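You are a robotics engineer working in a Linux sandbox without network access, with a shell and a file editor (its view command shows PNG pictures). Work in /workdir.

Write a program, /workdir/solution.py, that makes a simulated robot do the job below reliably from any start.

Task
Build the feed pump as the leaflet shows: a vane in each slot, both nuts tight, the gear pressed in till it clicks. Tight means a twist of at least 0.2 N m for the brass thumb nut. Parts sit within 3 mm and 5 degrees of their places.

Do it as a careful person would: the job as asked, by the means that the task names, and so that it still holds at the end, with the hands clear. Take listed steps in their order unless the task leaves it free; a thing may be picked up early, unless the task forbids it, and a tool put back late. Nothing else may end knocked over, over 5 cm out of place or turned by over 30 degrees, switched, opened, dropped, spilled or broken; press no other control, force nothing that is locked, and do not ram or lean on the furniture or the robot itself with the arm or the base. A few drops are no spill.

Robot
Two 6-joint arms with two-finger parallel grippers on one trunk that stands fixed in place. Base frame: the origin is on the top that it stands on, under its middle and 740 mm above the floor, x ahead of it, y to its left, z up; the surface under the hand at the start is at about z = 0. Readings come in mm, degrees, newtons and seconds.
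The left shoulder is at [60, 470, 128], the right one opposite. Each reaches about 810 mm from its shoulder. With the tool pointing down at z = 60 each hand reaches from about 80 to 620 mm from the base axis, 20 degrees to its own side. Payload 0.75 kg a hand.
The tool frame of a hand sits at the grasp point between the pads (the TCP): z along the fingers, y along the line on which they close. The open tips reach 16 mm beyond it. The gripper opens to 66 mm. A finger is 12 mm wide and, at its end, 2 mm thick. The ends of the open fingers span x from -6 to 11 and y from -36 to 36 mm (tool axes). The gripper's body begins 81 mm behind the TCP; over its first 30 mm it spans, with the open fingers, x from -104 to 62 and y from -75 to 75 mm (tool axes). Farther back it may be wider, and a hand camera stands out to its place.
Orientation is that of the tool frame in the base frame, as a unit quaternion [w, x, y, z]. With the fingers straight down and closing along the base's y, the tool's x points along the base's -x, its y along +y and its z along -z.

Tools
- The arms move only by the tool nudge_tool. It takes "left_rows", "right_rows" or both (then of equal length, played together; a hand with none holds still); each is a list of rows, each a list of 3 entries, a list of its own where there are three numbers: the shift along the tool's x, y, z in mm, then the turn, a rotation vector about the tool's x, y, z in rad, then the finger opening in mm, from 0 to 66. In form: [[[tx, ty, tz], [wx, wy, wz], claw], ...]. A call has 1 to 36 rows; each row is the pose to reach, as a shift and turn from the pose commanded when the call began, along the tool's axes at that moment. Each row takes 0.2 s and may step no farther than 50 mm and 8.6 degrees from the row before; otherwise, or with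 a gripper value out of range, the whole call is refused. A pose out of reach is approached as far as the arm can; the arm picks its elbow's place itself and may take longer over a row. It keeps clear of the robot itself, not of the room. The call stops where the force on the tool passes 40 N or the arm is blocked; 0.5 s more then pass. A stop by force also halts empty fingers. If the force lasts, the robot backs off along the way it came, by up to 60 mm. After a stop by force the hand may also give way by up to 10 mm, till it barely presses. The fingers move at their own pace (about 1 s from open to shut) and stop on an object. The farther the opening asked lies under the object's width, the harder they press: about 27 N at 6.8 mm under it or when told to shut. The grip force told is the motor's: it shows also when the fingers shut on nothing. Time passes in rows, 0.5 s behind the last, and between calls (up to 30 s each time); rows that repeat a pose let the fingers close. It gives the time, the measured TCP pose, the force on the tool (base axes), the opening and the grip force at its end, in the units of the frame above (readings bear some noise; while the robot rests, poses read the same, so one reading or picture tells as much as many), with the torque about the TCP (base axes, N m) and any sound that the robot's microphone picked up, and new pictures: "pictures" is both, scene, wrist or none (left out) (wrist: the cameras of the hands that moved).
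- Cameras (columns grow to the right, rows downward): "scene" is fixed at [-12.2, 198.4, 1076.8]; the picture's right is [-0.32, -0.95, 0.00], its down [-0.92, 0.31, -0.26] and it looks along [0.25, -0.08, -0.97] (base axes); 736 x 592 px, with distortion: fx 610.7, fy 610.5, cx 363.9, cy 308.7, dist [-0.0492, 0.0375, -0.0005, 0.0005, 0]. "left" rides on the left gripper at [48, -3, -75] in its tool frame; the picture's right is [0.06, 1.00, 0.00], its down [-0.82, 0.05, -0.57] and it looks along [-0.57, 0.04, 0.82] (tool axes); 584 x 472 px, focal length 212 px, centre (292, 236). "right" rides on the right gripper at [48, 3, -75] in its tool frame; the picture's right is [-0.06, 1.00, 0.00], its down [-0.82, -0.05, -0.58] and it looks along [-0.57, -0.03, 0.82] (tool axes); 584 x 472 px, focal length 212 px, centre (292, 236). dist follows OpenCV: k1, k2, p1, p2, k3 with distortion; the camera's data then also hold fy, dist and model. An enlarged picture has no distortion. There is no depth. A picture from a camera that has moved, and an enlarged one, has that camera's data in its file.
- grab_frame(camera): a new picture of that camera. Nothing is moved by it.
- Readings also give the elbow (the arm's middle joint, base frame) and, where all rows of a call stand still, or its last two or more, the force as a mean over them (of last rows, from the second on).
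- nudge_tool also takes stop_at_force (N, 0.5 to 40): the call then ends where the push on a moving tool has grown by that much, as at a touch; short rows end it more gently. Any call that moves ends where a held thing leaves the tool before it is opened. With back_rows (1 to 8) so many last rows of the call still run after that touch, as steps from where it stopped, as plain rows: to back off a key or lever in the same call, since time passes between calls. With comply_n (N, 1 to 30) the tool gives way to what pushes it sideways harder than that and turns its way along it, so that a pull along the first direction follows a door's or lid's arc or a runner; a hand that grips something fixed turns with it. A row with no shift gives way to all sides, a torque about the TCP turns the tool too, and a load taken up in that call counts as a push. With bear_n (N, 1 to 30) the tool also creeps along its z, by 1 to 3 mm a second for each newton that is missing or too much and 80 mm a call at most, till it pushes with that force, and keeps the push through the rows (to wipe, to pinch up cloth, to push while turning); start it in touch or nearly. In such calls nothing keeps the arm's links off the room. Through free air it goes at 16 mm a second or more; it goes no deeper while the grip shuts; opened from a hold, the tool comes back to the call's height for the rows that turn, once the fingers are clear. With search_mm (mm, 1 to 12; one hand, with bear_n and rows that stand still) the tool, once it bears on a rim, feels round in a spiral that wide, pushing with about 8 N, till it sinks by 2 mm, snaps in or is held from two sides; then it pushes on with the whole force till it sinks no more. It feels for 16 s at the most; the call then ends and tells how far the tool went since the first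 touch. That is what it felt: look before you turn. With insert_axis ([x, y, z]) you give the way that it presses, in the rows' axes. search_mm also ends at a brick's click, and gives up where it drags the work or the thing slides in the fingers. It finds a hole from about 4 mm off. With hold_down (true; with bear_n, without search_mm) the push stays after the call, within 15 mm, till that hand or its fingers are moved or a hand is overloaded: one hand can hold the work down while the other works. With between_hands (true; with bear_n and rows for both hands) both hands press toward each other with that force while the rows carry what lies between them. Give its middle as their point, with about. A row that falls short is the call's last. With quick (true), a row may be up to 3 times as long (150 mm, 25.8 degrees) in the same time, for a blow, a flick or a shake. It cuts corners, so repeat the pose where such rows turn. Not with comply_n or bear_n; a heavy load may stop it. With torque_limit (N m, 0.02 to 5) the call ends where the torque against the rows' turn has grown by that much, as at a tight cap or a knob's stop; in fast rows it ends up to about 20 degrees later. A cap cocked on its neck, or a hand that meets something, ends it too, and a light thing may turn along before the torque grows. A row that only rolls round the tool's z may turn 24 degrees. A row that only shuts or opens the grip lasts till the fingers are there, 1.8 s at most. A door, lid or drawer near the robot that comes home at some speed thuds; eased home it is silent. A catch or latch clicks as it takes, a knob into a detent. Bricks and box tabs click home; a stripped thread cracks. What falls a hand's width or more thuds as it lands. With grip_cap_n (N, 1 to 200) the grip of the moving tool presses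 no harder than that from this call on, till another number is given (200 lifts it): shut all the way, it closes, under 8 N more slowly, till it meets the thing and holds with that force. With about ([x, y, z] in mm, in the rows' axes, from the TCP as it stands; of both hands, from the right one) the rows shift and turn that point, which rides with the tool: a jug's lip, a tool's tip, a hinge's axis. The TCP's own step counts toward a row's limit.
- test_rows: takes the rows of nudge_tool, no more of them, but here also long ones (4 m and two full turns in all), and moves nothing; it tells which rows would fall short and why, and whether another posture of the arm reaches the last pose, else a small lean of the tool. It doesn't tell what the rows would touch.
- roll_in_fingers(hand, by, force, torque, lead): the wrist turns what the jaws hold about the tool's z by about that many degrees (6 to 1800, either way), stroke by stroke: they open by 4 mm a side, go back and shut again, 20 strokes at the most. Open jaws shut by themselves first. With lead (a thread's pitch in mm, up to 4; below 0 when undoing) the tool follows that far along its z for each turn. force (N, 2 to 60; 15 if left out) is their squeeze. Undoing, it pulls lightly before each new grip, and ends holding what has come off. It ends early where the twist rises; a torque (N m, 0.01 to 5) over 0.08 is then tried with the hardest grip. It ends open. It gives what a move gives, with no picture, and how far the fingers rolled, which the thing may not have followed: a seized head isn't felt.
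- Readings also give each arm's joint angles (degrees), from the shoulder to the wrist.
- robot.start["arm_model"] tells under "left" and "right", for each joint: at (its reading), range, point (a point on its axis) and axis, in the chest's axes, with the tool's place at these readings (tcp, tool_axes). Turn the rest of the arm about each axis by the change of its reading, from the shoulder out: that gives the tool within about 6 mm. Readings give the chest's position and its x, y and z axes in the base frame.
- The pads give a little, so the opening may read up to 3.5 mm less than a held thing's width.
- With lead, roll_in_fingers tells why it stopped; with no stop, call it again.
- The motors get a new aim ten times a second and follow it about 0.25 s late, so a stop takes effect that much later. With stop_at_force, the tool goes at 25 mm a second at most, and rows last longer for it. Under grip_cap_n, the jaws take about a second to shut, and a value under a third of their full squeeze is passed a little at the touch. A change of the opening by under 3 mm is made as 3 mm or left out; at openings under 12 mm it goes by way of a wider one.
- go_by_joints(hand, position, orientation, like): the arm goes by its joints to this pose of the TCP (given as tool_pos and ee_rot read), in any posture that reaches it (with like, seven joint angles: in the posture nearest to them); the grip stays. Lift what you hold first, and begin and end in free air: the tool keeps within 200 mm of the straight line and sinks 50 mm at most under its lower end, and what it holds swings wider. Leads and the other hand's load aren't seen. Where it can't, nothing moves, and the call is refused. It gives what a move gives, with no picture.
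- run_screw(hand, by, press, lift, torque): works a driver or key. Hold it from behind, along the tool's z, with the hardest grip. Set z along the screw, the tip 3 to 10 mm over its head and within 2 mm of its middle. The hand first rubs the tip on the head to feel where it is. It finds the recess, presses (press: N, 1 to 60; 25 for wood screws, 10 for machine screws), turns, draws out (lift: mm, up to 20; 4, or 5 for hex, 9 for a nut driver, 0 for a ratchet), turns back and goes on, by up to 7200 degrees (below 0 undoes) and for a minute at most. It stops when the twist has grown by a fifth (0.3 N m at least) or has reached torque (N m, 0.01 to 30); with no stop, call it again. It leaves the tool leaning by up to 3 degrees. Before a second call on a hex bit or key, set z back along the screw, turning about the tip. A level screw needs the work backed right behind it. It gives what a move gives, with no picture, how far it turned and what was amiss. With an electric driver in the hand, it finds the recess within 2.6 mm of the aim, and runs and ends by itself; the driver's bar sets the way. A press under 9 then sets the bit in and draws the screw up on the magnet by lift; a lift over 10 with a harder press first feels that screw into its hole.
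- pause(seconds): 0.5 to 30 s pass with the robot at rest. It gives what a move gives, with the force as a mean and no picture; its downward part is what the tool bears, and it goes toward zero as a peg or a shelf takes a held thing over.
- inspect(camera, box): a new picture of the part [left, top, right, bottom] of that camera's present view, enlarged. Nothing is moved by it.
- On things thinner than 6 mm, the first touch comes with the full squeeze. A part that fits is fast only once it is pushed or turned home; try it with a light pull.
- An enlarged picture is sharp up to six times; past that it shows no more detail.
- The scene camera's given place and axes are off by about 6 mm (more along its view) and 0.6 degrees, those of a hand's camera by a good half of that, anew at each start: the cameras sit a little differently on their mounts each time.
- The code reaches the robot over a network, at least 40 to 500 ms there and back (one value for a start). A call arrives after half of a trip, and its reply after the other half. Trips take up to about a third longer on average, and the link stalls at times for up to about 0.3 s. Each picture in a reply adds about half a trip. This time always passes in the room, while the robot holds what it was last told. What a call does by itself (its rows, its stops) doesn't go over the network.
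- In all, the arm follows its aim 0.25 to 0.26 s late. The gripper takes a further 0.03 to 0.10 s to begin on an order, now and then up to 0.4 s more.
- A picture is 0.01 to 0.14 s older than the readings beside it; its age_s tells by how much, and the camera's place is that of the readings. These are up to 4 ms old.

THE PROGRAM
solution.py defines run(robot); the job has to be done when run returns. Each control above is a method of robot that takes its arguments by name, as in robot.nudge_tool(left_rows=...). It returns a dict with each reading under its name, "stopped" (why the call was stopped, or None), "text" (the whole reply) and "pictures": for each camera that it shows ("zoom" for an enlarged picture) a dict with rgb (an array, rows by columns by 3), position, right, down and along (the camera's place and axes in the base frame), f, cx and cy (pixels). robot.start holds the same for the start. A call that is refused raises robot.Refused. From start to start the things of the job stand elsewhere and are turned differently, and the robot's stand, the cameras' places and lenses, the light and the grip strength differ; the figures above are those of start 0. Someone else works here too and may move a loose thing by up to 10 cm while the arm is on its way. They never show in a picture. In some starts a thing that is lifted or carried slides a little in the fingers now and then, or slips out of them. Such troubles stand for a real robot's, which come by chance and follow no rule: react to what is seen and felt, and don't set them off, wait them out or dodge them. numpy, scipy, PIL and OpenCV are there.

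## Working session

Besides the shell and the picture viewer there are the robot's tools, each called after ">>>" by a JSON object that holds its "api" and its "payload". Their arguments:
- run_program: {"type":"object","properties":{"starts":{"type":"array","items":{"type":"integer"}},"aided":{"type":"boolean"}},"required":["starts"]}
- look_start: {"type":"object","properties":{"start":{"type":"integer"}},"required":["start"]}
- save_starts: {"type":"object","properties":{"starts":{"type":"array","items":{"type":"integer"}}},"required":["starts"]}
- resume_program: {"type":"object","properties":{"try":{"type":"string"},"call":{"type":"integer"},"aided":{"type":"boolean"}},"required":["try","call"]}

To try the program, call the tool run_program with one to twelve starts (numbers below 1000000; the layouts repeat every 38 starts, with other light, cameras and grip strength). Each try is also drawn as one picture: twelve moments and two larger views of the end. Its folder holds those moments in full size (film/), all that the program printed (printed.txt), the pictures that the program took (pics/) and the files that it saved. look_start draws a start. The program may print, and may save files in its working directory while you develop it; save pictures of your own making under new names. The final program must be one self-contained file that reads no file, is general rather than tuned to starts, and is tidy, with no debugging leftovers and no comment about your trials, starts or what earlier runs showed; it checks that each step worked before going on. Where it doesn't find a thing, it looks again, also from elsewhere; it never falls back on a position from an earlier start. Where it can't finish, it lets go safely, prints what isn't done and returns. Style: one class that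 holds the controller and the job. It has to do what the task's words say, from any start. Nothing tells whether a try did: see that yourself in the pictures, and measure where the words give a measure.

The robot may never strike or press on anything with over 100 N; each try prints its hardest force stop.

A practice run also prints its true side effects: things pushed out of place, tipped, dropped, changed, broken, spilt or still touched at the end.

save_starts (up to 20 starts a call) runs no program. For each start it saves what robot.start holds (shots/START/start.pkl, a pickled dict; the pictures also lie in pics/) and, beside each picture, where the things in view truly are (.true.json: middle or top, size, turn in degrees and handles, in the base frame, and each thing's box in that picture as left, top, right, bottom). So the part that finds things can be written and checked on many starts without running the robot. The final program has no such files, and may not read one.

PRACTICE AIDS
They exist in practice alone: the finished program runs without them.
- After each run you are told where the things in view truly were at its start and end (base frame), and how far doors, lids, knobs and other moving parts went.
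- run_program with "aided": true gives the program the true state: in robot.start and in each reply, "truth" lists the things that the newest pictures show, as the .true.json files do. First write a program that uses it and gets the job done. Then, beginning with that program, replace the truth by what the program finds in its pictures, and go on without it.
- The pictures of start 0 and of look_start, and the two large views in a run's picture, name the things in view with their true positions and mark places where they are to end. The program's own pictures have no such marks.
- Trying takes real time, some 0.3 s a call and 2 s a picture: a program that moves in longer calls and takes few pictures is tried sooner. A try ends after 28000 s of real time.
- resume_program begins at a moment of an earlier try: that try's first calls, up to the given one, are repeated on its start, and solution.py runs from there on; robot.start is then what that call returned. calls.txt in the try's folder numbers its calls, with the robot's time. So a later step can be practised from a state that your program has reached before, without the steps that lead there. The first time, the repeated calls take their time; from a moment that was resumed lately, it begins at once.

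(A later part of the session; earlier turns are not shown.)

```bash
cd /workdir && cat src/a_*.py src/b_*.py
```

```text
"""Builds the feed pump. Lengths are in mm, angles in rad, poses are 4 x 4 matrices."""
from collections import Counter
from itertools import combinations
from types import SimpleNamespace as Record

import cv2
import numpy as np

DEG = np.pi / 180
HANDS = ('left', 'right')
JOINTS = [0, 1, 3, 4, 5, 6]


# ---------------------------------------------------------------- poses

def rotation(vector):
    return cv2.Rodrigues(np.asarray(vector, float))[0]


def rotation_vector(R):
    return cv2.Rodrigues(np.ascontiguousarray(R))[0].ravel()


def pose(position=(0, 0, 0), R=np.eye(3)):
    T = np.eye(4)
    T[:3, :3], T[:3, 3] = R, position
    return T


def upright(x=0, y=0, z=0, yaw=0):
    return pose((x, y, z), rotation((0, 0, yaw)))


def inverse(T):
    return pose(-T[:3, :3].T @ T[:3, 3], T[:3, :3].T)


def carry(T, points):
    return np.asarray(points, float) @ T[:3, :3].T + T[:3, 3]


def difference(A, B):
    """The shift and the turn, in base axes, that lead from pose A to pose B."""
    return np.r_[B[:3, 3] - A[:3, 3], rotation_vector(B[:3, :3] @ A[:3, :3].T)]


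def displaced(T, step):
    return pose(T[:3, 3] + step[:3], rotation(step[3:]) @ T[:3, :3])


def raised(T, height):
    return upright(z=height) @ T


def backed_off(T, height):
    """A pose of the hand higher up on its way out: straight up or, by the mast or if canted, along the fingers."""
    if np.hypot(*T[:2, 3]) < 110 or abs(T[2, 1]) > .1:
        return pose(height * T[:3, 2] / T[2, 2]) @ T
    return raised(T, height)


def heading(T):
    return np.arctan2(T[1, 0], T[0, 0])


def wrapped(angle, period=2 * np.pi):
    return (angle + period / 2) % period - period / 2


def lever(arm):
    """Maps a shift and turn of one point to those of a point that lies `arm` further on."""
    L = np.eye(6)
    L[:3, 3:] = np.cross(np.eye(3), arm).T
    return L


def from_quaternion(quaternion):
    w, v = quaternion[0], np.array(quaternion[1:], float)
    size = np.linalg.norm(v)
    return rotation(v / max(size, 1e-9) * 2 * np.arctan2(size, w))


def to_quaternion(R):
    v = rotation_vector(R)
    angle = np.linalg.norm(v)
    return [float(c) for c in np.r_[np.cos(angle / 2), v / max(angle, 1e-9) * np.sin(angle / 2)]]


def tool_down(position, yaw, lean=0):
    """Fingers down and the camera's side toward `yaw`; a positive lean lowers that side."""
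    return pose(position, rotation((0, 0, yaw)) @ rotation((0, lean, 0)) @ np.diag([1., -1, -1]))


def upright_lean(grip):
    """The lean of the hand at which a part that it holds in this grip is upright."""
    return np.arctan2(-grip[0, 2], -grip[2, 2])


# ---------------------------------------------------------------- shapes of the parts

def line(a, b, step=1.5):
    """Edge samples as rows of point and direction."""
    a, b = np.array(a, float), np.array(b, float)
    length = np.linalg.norm(b - a)
    along = np.linspace(.6, length - .6, max(2, int(length / step)))[:, None]
    return np.c_[a + along * (b - a) / length, np.tile((b - a) / length, (len(along), 1))]


def ring(x, y, z, radius, step=1.):
    a = np.linspace(0, 2 * np.pi, max(12, int(2 * np.pi * radius / step)), endpoint=False)
    return np.c_[x + radius * np.cos(a), y + radius * np.sin(a), 0 * a + z, -np.sin(a), np.cos(a), 0 * a]


def loop(corners, z, step=1.5):
    return np.vstack([line([*a, z], [*b, z], step) for a, b in zip(corners, np.roll(corners, -1, 0))])


def oblong(a, b, chamfer=0):
    quarter = [(a, b - chamfer), (a - chamfer, b)] if chamfer else [(a, b)]
    half = quarter + [(-x, y) for x, y in quarter[::-1]]
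    return np.array(half + [(-x, -y) for x, y in half], float)


def disc(x, y, radius):
    return ring(x, y, 0, radius, radius / 3.2)[:, :2]


def prism(corners, low, high):
    """A convex solid: its corners, and its faces as rows of outward normal and offset."""
    side = np.roll(corners, -1, 0) - corners
    n = np.c_[side[:, 1], -side[:, 0]] / np.linalg.norm(side, axis=1)[:, None]
    faces = np.vstack([np.c_[n, 0 * n[:, 0], (n * corners).sum(1)], [0, 0, 1, high], [0, 0, -1, -low]])
    return Record(faces=faces, corners=np.array([(*c, z) for c in corners for z in (low, high)]))


def shape(top, edges, solids, rods=(), holes=(), period=2 * np.pi):
    """`rods` are upright cylinders (x, y, radius, low, high), `holes` run right through at (x, radius)."""
    edges = np.vstack(edges)
    corners = np.vstack([s.corners for s in solids] or [edges[:, :3]])
    return Record(top=top, edges=edges, solids=[s.faces for s in solids], corners=corners, rods=rods, holes=holes,
                  period=period, size=np.linalg.norm(edges[:, :2], axis=1).max(), rest=np.eye(4), askew=False)


def bore(x, top, radius, chamfer=.8, step=1.):
    return np.vstack([ring(x, 0, top, radius + chamfer, step), ring(x, 0, top - chamfer, radius, step)])


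def plate_shape(top, centre_hole, marks=(), period=2 * np.pi):
    outline, holes = oblong(48, 28, 9), [(-STUD_X, 4.45), (STUD_X, 4.45), centre_hole]
    edges = [loop(outline, top), loop(outline, 0), *marks] + [bore(x, top, r, step=.8 + r / 20) for x, r in holes]
    return shape(top, edges, [prism(outline, 0, top - .8)], holes=holes, period=period)


def block_shape():
    outline, studs = oblong(62, 36, 7), [(x, 0, 4, 63, 80) for x in (-STUD_X, STUD_X)]
    edges = [loop(outline, 31, 2), loop(outline, 0, 2), ring(BORE_X, 0, 31, 7.5)]
    edges += [ring(x, 0, z, radius, .6) for x in (-STUD_X, STUD_X) for z, radius in ((STUD_TOP, 2.8), (80.8, 4))]
    solids = [prism(outline, 0, 31)] + [prism(disc(x, 0, 4), 31, 80.8) for x in (-STUD_X, STUD_X)]
    return shape(31, edges, solids + [prism(oblong(82, 8), 7, 23)], studs)


def rotor_shape():
    rim = ring(0, 0, 39, 20.7)
    edges = [bore(0, 39, 5.3, .9), rim[np.abs(rim[:, :2]).min(1) > 4]]
    slot = [(20.5, 3.27, 39), (8.05, 3.27, 39), (8.05, -3.27, 39), (20.5, -3.27, 39)]
    for quarter in range(4):
        corners = carry(upright(yaw=quarter * np.pi / 2), slot)
        edges += [line(a, b, 1) for a, b in zip(corners, corners[1:])]
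    solids = [prism(disc(0, 0, 21), 20, 38), prism(disc(0, 0, 7), 0, 20)]
    return shape(39, edges, solids, [(0, 0, 21, 21, 38), (0, 0, 7, 1, 19)], period=np.pi / 2)


def box_shape(a, b, top, step=1.5):
    outline = oblong(a, b)
    edges = [loop(outline, top, step), loop(outline, 0, step)] + [line([*c, 0], [*c, top], step) for c in outline]
    return shape(top, edges, [prism(outline, 0, top)], period=np.pi)


def turned_shape(steps, rings):
    """A round part seen from any side: `steps` are (radius, low, high), `rings` are (height, radius)."""
    rings = rings + [(z, radius - .2) for radius, *ends in steps for z in ends]
    solids = [prism(disc(0, 0, radius - .3), low, high) for radius, low, high in steps]
    return shape(steps[-1][2], [ring(0, 0, *r) for r in rings], solids, [(0, 0, *step) for step in steps])


def tipped(form, R, period=2 * np.pi, askew=False):
    """The shape turned by R. It rests so on the table, unless it lies `askew` on or against something."""
    points = form.edges[:, :3] @ R.T
    low, high = points.min(0), points.max(0)
    rest = pose(np.r_[-(low + high)[:2] / 2, -low[2]], R)
    points = carry(rest, form.edges[:, :3])
    radii = np.hypot(points[:, 0], points[:, 1])
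    top = np.percentile(points[:, 2], 60) if period else points[radii > form.size - 1, 2].max()
    return Record(**dict(vars(form), rest=rest, period=period, top=top, size=max(form.size, radii.max()), askew=askew))


def fallen(form, tilt, roll=0, period=2 * np.pi):
    """The shape as it rests when it is rolled about its own axis and tipped over."""
    return tipped(form, rotation((0, tilt * DEG, 0)) @ rotation((0, 0, roll * DEG)), period)


STUD_X, STUD_TOP, BORE_X, REST_TOP = 37, 82, -3, 12
SHAPES = {
    'block': block_shape(),
    'plate': plate_shape(5, (BORE_X, 7.4), [ring(BORE_X, y, 5, 1.8) for y in (-17, 17)]),
    'liner': plate_shape(20, (0, 24.8), period=np.pi),
    'cover': plate_shape(10, (BORE_X, 5.6)),
    'rotor': rotor_shape(),
    'vane': box_shape(5.85, 2.35, 18.9, .7),
    'nut': shape(15, [ring(0, 0, 15, 12.25), bore(0, 15, 3.95, 1, .7)],
                 [prism(disc(0, 0, 13), 5, 14), prism(disc(0, 0, 8), 0, 5)], period=0),
    'gear': shape(41, [ring(0, 0, 41, 16.9), ring(0, 0, 41, 11.8)],
                  [prism(disc(0, 0, 17.5), 30, 41), prism(disc(0, 0, 4.8), 0, 30)], period=0),
}
ROUND = {
    'rotor': (turned_shape([(7, 0, 20), (21, 20, 39)], [(39, 5.8)]), 55),
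    'gear': (turned_shape([(4.8, 0, 30), (17.2, 30, 41)], [(41, 11.8)]), 67.4),
    'nut': (turned_shape([(8.1, 0, 4.2), (12.5, 5, 15)], [(0, 4.95), (15, 4.95)]), 46),
}
FALLEN = {kind: [fallen(form, slant), fallen(form, 90), fallen(form, 180, period=0)]
          for kind, (form, slant) in ROUND.items()}
FALLEN['vane'] = [fallen(SHAPES['vane'], 90, roll, np.pi) for roll in (0, 90)]

# A part's weight. How it is held: the height of the fingertips on it, their shift along the tool's x, the tool's
# headings. How it goes in: its foot's height on the block, the heights above that at which it enters and at which
# it comes to rest, the height of what is under the fingertips, the headings that suit, and how far to let go.
BOTH_WAYS, QUARTERS, ALL_ROUND = (np.arange(0, 360, step) * DEG for step in (180, 90, 30))
HANDLING = {kind: Record(**dict(zip(('weight', 'tips', 'shift', 'grips', 'seat', 'entry', 'landing', 'floor',
                                     'headings', 'release'), values))) for kind, values in {
    'plate': (2, -4.5, -3, BOTH_WAYS, 32, 50, 0, 33, [0], 10),
    'liner': (4.5, 7, -3, BOTH_WAYS, 37, 45, 0, 32, BOTH_WAYS, 10),
    'rotor': (2, 29, 0, QUARTERS + 45 * DEG, 17, 20, 0, 57, QUARTERS, 6),
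    'vane': (0, 11.5, 0, BOTH_WAYS, 37, 19, 0, 57, BOTH_WAYS, 4),
    'cover': (1.3, 1.8, -3, BOTH_WAYS, 57, 25, 0, 32, [0], 10),
    'nut': (.4, 4, 2.5, ALL_ROUND, 67, 15, 7.3, 67, ALL_ROUND, 10),
    'gear': (.7, 31, 0, ALL_ROUND, 42.5, 24.5, 1, 67, ALL_ROUND, 8),
}.items()}
MIDDLES = {'rotor': 30, 'vane': 9.45, 'nut': 10.5, 'gear': 35.5}
SLOT_RADIUS, SLOT_PLAY = 14.8, 1.4
LOOKALIKES = [('block',), ('vane',), ('plate', 'liner', 'cover'), ('rotor', 'nut', 'gear')]
KIT = ['block', 'plate', 'liner', 'rotor', 'vane', 'vane', 'vane', 'vane', 'cover', 'nut', 'nut', 'gear']


def flanks(rods, eye):
    """The outlines of upright cylinders as seen from `eye`."""
    edges = []
    for x, y, radius, low, high in rods:
        away = eye[:2] - (x, y)
        distance = np.linalg.norm(away)
        for side in (-1, 1) if distance > 1.5 * radius else ():
            a = np.arctan2(away[1], away[0]) + side * np.arccos(radius / distance)
            foot = (x + radius * np.cos(a), y + radius * np.sin(a))
            edges.append(line([*foot, low], [*foot, high]))
    return edges


def concealed(points, eye, form, margin=0.):
    """Which points the shape, widened by `margin`, hides from `eye`; all in the shape's frame."""
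    behind, rays = np.zeros(len(points), bool), eye - points
    for faces in form.solids:
        room = faces[:, 3] + margin * (faces[:, 2] == 0) - .02 - points @ faces[:, :3].T
        rate = rays @ faces[:, :3].T
        hit = room / np.where(np.abs(rate) < 1e-9, 1e-9, rate)
        behind |= np.where(rate < 0, hit, 0).max(1) < np.where(rate >= 0, hit, 1).min(1)
    for x, radius in form.holes:
        mouths = [points + rays * np.maximum((z - points[:, 2:]) / (rays[:, 2:] + 1e-9), 0) for z in (0, form.top - .8)]
        behind &= np.max([np.hypot(m[:, 0] - x, m[:, 1]) for m in mouths], axis=0) > radius - .1 - margin / 2
    return behind


def central(points):
    """Which points of a shape lie inside the outline that the plates share."""
    return np.hypot(points[:, 0], points[:, 1]) < 26.5


def surroundings(form, T, margin, chosen=slice(None)):
    """Points that enclose a shape, or the chosen part of it, at pose T with a margin."""
    points = carry(T, form.edges[chosen, :3])
    return np.vstack([points + (x, y, 0) for x, y in disc(0, 0, margin)])


def gap_to(form, T, points):
    """How far the points are outside a shape at pose T; below zero inside."""
    local = carry(inverse(T), points)
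    return np.min([(local @ faces[:, :3].T - faces[:, 3]).max(-1) for faces in form.solids], axis=0)


def visible_edges(form, T, eye):
    """The edge samples, in the shape's frame, that face `eye` when the shape has pose T."""
    eye = carry(inverse(T), eye)
    edges = np.vstack([form.edges] + flanks(form.rods, eye))
    return edges[~concealed(edges[:, :3], eye, form)]


def finger_corners(opening, side):
    """One finger's outline for its camera: outer edge, tip, inner edge (tool frame)."""
    corners = np.array([(12.5, 10.9, -4.6), (8.4, 1.8, 15.9), (8.4, 0, 15.9), (-1.5, 0, 16), (-16.3, 4.1, -24.6)])
    return (corners + (0, opening / 2, 0)) * (1, side, 1)


def hand_points(opening):
    """Points on the outside of the hand (tool frame), each with the room that it should have."""
    fingers = [(x, side * (opening / 2 + y), 16 - h, 2.5 + h / 20) for side in (-1, 1)
               for h in (0, 5, 10, 15, 20, 26, 33, 42, 56, 72)
               for x, y in ((8.4 + .2 * h, 2 + .44 * h), (-.1 * h, 2 + .44 * h), (-1.5 - .37 * h, .1 * h), (8.4, 0))]
    outline = [(x, y) for x in (-104, -65, 62) for y in (-22, 0, 22)]
    outline += [(x, y) for x in (-35, 0, 35) for y in (-75, -48, 48, 75)]
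    body = [(x, y, z, 15) for x, y in outline for z in (-81, -111)] + [(58, y, -68, 12) for y in (-22, 22)]
    wrist = [(x, y, z, 15) for x, y in disc(0, 0, 45)[::2] for z in (-150, -200)]
    return np.array(fingers + body + wrist)


# ---------------------------------------------------------------- pictures

def make_view(picture, camera):
    """A picture with the camera's pose and the masks that the fits need."""
    rgb = np.asarray(picture['rgb'])
    tone = cv2.GaussianBlur(np.sqrt(rgb.astype(np.float32) + 8), (0, 0), .9)
    tone = 1.5 * tone - .75 * tone.mean(2, keepdims=True)
    return Record(rgb=rgb, tone=tone, camera=camera, f=picture['f'], free=np.ones(rgb.shape[:2], np.uint8),
                  centre=np.array([picture['cx'], picture['cy']]) - .5, occluders=[])


def project(view, points):
    """Pixels and depths of points given in the base frame."""
    local = carry(inverse(view.camera), points)
    depth = np.maximum(local[..., 2], 1)
    return view.f * local[..., :2] / depth[..., None] + view.centre, depth


def sample(image, pixels):
    pixels = np.asarray(pixels, np.float32)
    return cv2.remap(image, pixels[..., 0], pixels[..., 1], cv2.INTER_LINEAR)


def in_sight(view, points):
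    pixels, depth = project(view, points)
    inside = ((pixels > 5) & (pixels < np.array(view.free.shape[::-1]) - 6)).all(1) & (depth > 10)
    inside &= view.free[tuple(np.where(inside, np.rint(pixels).T, 0).astype(int)[::-1])] > 0
    for T, form in view.occluders:
        back = inverse(T)
        inside &= ~concealed(carry(back, points), carry(back, view.camera[:3, 3]), form, .8)
    return inside


def edge_peaks(view, pixels, normals, reach):
    """Offsets and strengths of the edges that cross each sample's normal."""
    steps = np.arange(-int(reach) - 2, int(reach) + 3.)
    tangents = normals[:, ::-1] * (-1, 1)
    across = pixels[:, None] + steps[:, None] * normals[:, None]
    profile = sum(sample(view.tone, across + shift * tangents[:, None]) for shift in (-3, -1.5, 0, 1.5, 3)) / 5
    slope = np.linalg.norm(profile[:, 2:] - profile[:, :-2], axis=2) / 2
    before, here, after = slope[:, :-2], slope[:, 1:-1], slope[:, 2:]
    peak = (here > before) & (here >= after) & (here > np.clip(2.5 * np.median(slope), .03, .12))
    offsets = steps[2:-2] + np.where(peak, .5 * (before - after) / np.minimum(before - 2 * here + after, -1e-9), 0)
    return offsets, np.where(peak, np.sqrt(np.minimum(here, .3)), 0)


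def fit_shape(view, form, start, spread, reaches, nudge=np.zeros(6)):
    """Pulls a shape's edges onto those of the picture, searching `reaches` mm to each side.

    `spread` is the covariance of the start pose. The score is the share of edges that were found, `core` the
    same for the central ones and `weakest` for the direction with the least.
    """
    T, prior = displaced(start, nudge), np.linalg.inv(spread)
    for reach in reaches:
        edges = visible_edges(form, T, view.camera[:3, 3])
        wanted = len(edges)
        edges = edges[in_sight(view, carry(T, edges[:, :3]))]
        if len(edges) < 12:
            return Record(pose=start, spread=spread, score=0, seen=0, core=0, weakest=0)
        points = edges[:, :3]
        pixels, depth = project(view, carry(T, points))
        tangents = project(view, carry(T, points + .1 * edges[:, 3:]))[0] - pixels
        normals = tangents[:, ::-1] * (-1, 1) / (np.linalg.norm(tangents, axis=1)[:, None] + 1e-9)
        scale = view.f / np.median(depth)
        reach = max(3, reach * scale)
        offsets, strengths = edge_peaks(view, pixels, normals, reach)
        for turn in range(8):
            placed = carry(T, points)
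            now, depth = project(view, placed)
            gaps = offsets - ((now - pixels) * normals).sum(1)[:, None]
            width = max(.8, .15 * scale, .6 * reach * .75 ** turn)
            votes = strengths * np.exp(-.5 * (gaps / width) ** 2)
            gap, vote = gaps[np.arange(len(gaps)), votes.argmax(1)], votes.max(1)
            pull = np.c_[view.f * normals, -((now - view.centre) * normals).sum(1)] / depth[:, None]
            pull = pull @ view.camera[:3, :3].T
            slopes = np.c_[pull, np.cross(placed - T[:3, 3], pull)]
            weighted = slopes.T * vote / (vote + .1) / (2 * width) ** 2
            information = weighted @ slopes + prior
            T = displaced(T, np.linalg.solve(information, weighted @ gap + prior @ difference(T, start)))
    found = np.exp(-.5 * (gap / width) ** 2) * vote / (vote + .03)
    crossing = (normals @ disc(0, 0, 1).T) ** 4 + 1e-9
    return Record(pose=T, spread=np.linalg.inv(information), score=found.mean(), seen=len(points) / wanted,
                  core=found @ central(points) / max(1, central(points).sum()),
                  weakest=(found @ crossing / crossing.sum(0)).min())


def best_fit(view, form, starts, spread, reaches):
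    """The best of several fits: from each start, then from poses scattered round the leader."""
    def merit(fit):
        return fit.score * fit.seen ** .5
    best = max((fit_shape(view, form, start, spread, reaches) for start in starts), key=merit)
    if best.score > .3:
        for step in np.random.default_rng(0).multivariate_normal(np.zeros(6), 25 * best.spread, 4):
            best = max(best, fit_shape(view, form, best.pose, spread, (1, .6), step), key=merit)
    if not form.period:
        best.pose = best.pose @ upright(yaw=heading(inverse(best.pose) @ starts[0]))
    return best


def level_grid(centre, half, z, cell):
    """Points of a level plane; rows run along y, columns along x."""
    xs, ys = (centre[i] + np.arange(-half[i], half[i] + cell / 2, cell) for i in (0, 1))
    return np.dstack(np.meshgrid(xs, ys) + (np.full((len(ys), len(xs)), float(z)),))


def lay_flat(view, image, grid):
    """An image of this view at the points of a grid."""
    pixels, depth = project(view, grid)
    pixels[depth <= 1] = -9
    return sample(image, pixels)


def cast(view, pixels, z):
    """Where the rays through these pixels meet the level plane at height z."""
    rays = np.c_[(np.reshape(pixels, (-1, 2)) - view.centre) / view.f, np.ones(np.size(pixels) // 2)]
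    rays = rays @ view.camera[:3, :3].T
    return view.camera[:3, 3] + rays * (z - view.camera[2, 3]) / np.minimum(rays[:, 2:], -.2)


def edge_maps(view, grid, cell, directions=12):
    """For each direction of an edge's normal, how clearly such an edge lies at each cell of a level grid."""
    valid = lay_flat(view, view.free, grid) > 0
    if view.occluders:
        valid[valid] = in_sight(view, grid[valid])
    shrink = cell * view.f / np.median(project(view, grid[valid])[1]) if valid.any() else 1
    tone = lay_flat(view, cv2.GaussianBlur(view.tone, (0, 0), .35 * shrink) if shrink > 2.5 else view.tone, grid)
    valid = cv2.erode(valid.astype(np.uint8), np.ones((5, 5), np.uint8)) > 0
    gx, gy = (cv2.Sobel(tone, cv2.CV_32F, *order, scale=1 / 8) for order in ((1, 0), (0, 1)))
    xx, xy, yy = (gx * gx).sum(2), (gx * gy).sum(2), (gy * gy).sum(2)
    slopes = [np.sqrt(np.abs(xx * np.cos(a) ** 2 + xy * np.sin(2 * a) + yy * np.sin(a) ** 2)).astype(np.float32)
              for a in np.arange(directions) * np.pi / directions]
    maps = []
    for k, slope in enumerate(slopes):
        clear = np.maximum(slope - 1.5 * slopes[k - directions // 2], 0) / (slope + .25) * valid
        maps.append(cv2.GaussianBlur(cv2.dilate(clear, np.ones((2, 2), np.uint8), anchor=(0, 0)), (0, 0), .7))
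    return maps


def match_shape(view, form, centre, half, yaws, cell, count, allowed=None):
    """The likeliest poses, with their scores, of a shape that rests within `half` of `centre`.

    Edges far from the height of its top shift by perspective, so a wide search leaves them out.
    """
    eye, level = view.camera[:3, 3], centre[2] + form.top
    rim = int(1.5 * form.size / cell) + 6
    grid = level_grid(centre, np.add(half, rim * cell), level, cell)
    maps, grid = edge_maps(view, grid, cell), grid[rim:-rim, rim:-rim]
    rows, columns = grid.shape[:2]
    best, best_yaw = np.zeros((2, rows, columns), np.float32)
    for yaw in yaws:
        T = upright(*centre, yaw) @ form.rest
        edges = visible_edges(form, T, eye)
        edges = edges[np.abs(carry(T, edges[:, :3])[:, 2] - level) < .8 + .7 * cell * (eye[2] - level) / max(half)]
        edges = edges[::1 + len(edges) // 100]
        here, ahead = (cast(view, project(view, carry(T, edges[:, :3] + step * edges[:, 3:]))[0], level)[:, :2]
                       for step in (0, .1))
        cells = np.clip(np.floor((here - centre[:2]) / cell).astype(int) + rim, 0, 2 * rim)
        normals = np.arctan2(*(ahead - here).T[::-1]) + np.pi / 2
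        total = np.zeros_like(best)
        for (u, v), k in zip(cells, np.rint(normals / np.pi * len(maps)).astype(int) % len(maps)):
            total += maps[k][v:v + rows, u:u + columns]
        total /= max(len(edges), 12)
        best_yaw[total > best] = yaw
        best = np.maximum(best, total)
    if allowed is not None:
        best *= lay_flat(view, allowed, grid) > 0
    matches = []
    for _ in range(count):
        v, u = np.unravel_index(best.argmax(), best.shape)
        matches.append((best[v, u], upright(*grid[v, u, :2], centre[2], best_yaw[v, u]) @ form.rest))
        cv2.circle(best, (int(u), int(v)), max(2, int(form.size / cell / 2)), 0, -1)
    return matches


def all_yaws(form, cell):
    return np.linspace(0, form.period, 1 + int(form.period * form.size / cell / 2.5), endpoint=False)


def silhouette(view, form, T, margin=0.):
    pixels, depth = project(view, carry(T, form.corners))
    mask, hull = np.zeros_like(view.free), cv2.convexHull(np.rint(np.clip(pixels, -9999, 9999)).astype(np.int32))
    cv2.fillPoly(mask, [hull], 1)
    cv2.polylines(mask, [hull], True, 1, int(np.clip(2 * margin * view.f / depth.mean(), 1, 200)))
    return mask > 0


def tint_at(view, points):
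    """The median tint at those of the points that are in sight."""
    points = points[in_sight(view, points)]
    return np.median(sample(view.tint, project(view, points[None])[0])[0], axis=0) if len(points) else np.zeros(3)


def colours(view):
    """Brightness, red over green and green over blue, all as logarithms."""
    red, green, blue = cv2.split(np.log(cv2.GaussianBlur(view.rgb.astype(np.float32), (0, 0), 1.1) + 6))
    return np.dstack([green, red - green, green - blue])


def red_parts(view):
    """Where the view shows the red of the vanes, which bronze, brass and the table do not reach."""
    return colours(view) @ (0, 1, -.5) > .17


def read_table(view):
    """Marks where the view shows bare table and gives each pixel's tint against the table's."""
    colour = colours(view)
    gx, gy = (cv2.Sobel(colour, cv2.CV_32F, *order, scale=1 / 8) * (1, 2, 1) for order in ((1, 0), (0, 1)))
    slope = np.sqrt((gx ** 2 + gy ** 2).sum(2))
    smooth = (slope < .016 + 2.2 * np.median(slope)) & (view.free > 0)
    smooth = cv2.morphologyEx(smooth.astype(np.uint8), cv2.MORPH_OPEN, np.ones((4, 4), np.uint8))
    labels, sizes = cv2.connectedComponentsWithStats(smooth, connectivity=4)[1:3]
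    patches = [(k, np.median(colour[labels == k], axis=0)) for k in 1 + np.argsort(-sizes[1:, 4]) if sizes[k, 4] > 150]
    brown = [(k, c) for k, c in patches if .03 < c[1] < .5 and -.05 < c[2] < .15 + 1.5 * c[1] and c[0] > 3.8]
    view.bare, view.tint = np.zeros(smooth.shape, bool), np.zeros_like(colour)
    if not brown:
        return
    seed = (labels == brown[0][0]).astype(np.float32)
    small = cv2.resize(np.dstack([colour * seed[..., None], seed]), None, fx=1 / 8, fy=1 / 8,
                       interpolation=cv2.INTER_AREA)
    small = cv2.GaussianBlur(small, (0, 0), 3) + .02 * cv2.GaussianBlur(small, (0, 0), 12)
    small = small + 1e-4 * np.r_[brown[0][1], 1].astype(np.float32)
    view.tint = colour - cv2.resize(small[..., :3] / small[..., 3:], smooth.shape[::-1])
    like_table = (np.abs(view.tint[..., 1:]).max(2) < .13) & (np.abs(view.tint[..., 0] + .15) < .5)
    chosen = [k for k, _ in brown if like_table[labels == k].mean() > .7]
    view.bare = np.isin(labels, chosen) & like_table


def red_overlap(view, form, T):
    """How well the shape's silhouette and the red patch that it touches cover each other, from 0 to 1."""
    inside, near = silhouette(view, form, T), silhouette(view, form, T, 12) & (view.free > 0)
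    red = near & red_parts(view)
    labels = cv2.connectedComponents(red.astype(np.uint8))[1]
    red &= np.isin(labels, labels[inside])
    return (red & inside).sum() / max(1, (red | inside & near).sum())


def blobs(mask, smallest):
    """The pixels of each patch of a mask, as rows of column and row."""
    count, labels, sizes, _ = cv2.connectedComponentsWithStats(mask.astype(np.uint8))
    return [np.argwhere(labels == k)[:, ::-1] for k in range(1, count) if sizes[k, 4] >= smallest]


def proposals(view, kind, form, z, clutter):
    """Likely poses of a shape in the clutter of a view."""
    height = view.camera[2, 3]
    if kind == 'vane':
        red = clutter & (view.tint[..., 1] > .17) & (view.tint[..., 2] > -.15)
        spots = [cast(view, blob, z + form.top / 2) for blob in blobs(red, 25)]
        windows = [(spot.mean(0), (5, 5), height / 700, 1) for spot in spots if np.ptp(spot, axis=0).max() < 40]
    elif form is SHAPES[kind]:
        spot = cast(view, np.argwhere(clutter[::4, ::4])[:, ::-1] * 4, z + form.top)
        windows = [((spot.min(0) + spot.max(0)) / 2, np.ptp(spot, axis=0)[:2] / 2 + 5, .7 + form.size / 40, 4)]
    else:
        depth = cv2.distanceTransform((~view.bare).astype(np.uint8), cv2.DIST_L2, 3) * height / view.f
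        spot = cast(view, np.argwhere((clutter & (depth > 4) & (depth < 30))[::3, ::3])[:, ::-1] * 3, z + form.top)
        windows = []
        while len(spot):
            near = np.abs(spot - spot[np.abs(spot - spot[0]).max(1) < 40].mean(0)).max(1) < 40
            windows.append((spot[near].mean(0), np.ptp(spot[near], axis=0)[:2] / 2 + 6, .4 + form.size / 30, 1))
            spot = spot[~near]
    allowed = cv2.dilate(clutter.astype(np.uint8), np.ones((61, 61), np.uint8))
    matches = [match for centre, half, cell, count in windows for match in
               match_shape(view, form, np.r_[centre[:2], z], half, all_yaws(form, cell), cell, count, allowed)]
    return [T for score, T in sorted(matches, key=lambda match: -match[0])[:6] if score > .13]


def telling(fit):
    """Ranks fits of different shapes; a small shape finds its edges more easily by chance."""
    return fit.score * (fit.form.size * fit.seen) ** .25


def likelihood(fit):
    """Ranks fits of lookalikes to the same thing."""
    return fit.score * fit.seen ** .25 + fit.core * (fit.form.size > 50)


def convincing(fit):
    return fit.score > .52 and fit.seen > .7 and fit.weakest > .3


def distance_map(mask):
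    """The distance of each cell of the table's map from the marked ones; below zero among them."""
    outside, inside = (cv2.distanceTransform(m.astype(np.uint8), cv2.DIST_L2, 5) for m in (~mask, mask))
    return MAP_CELL * np.clip(outside - inside, -999, 999)


def turned_round(T):
    return T @ upright(yaw=np.pi)


def recognise(view, kind, form, start, spread):
    """A fit of a shape near a proposal, if its edges, colour and surroundings bear it out."""
    around = silhouette(view, form, start, 11) & ~silhouette(view, form, start, 6) & (view.free > 0)
    if not around.any() or view.bare[around].mean() < .35:
        return None
    if kind == 'block':
        fitting = np.array([(x, 0, 22) for x in range(72, 82)])
        if tint_at(view, carry(start, np.c_[oblong(52, 32, 12), np.full(8, 31)]))[1] > -.3:
            return None
        if tint_at(view, carry(start, fitting))[1] < tint_at(view, carry(turned_round(start), fitting))[1]:
            start = turned_round(start)
    fit = best_fit(view, form, [start], spread, (2, 1) if kind == 'vane' else (5, 2.5, 1.2))
    if fit.score < .42 or fit.seen < .6:
        return None
    fit.kind, fit.form, fit.around = kind, form, view.bare[around].mean()
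    return fit
```

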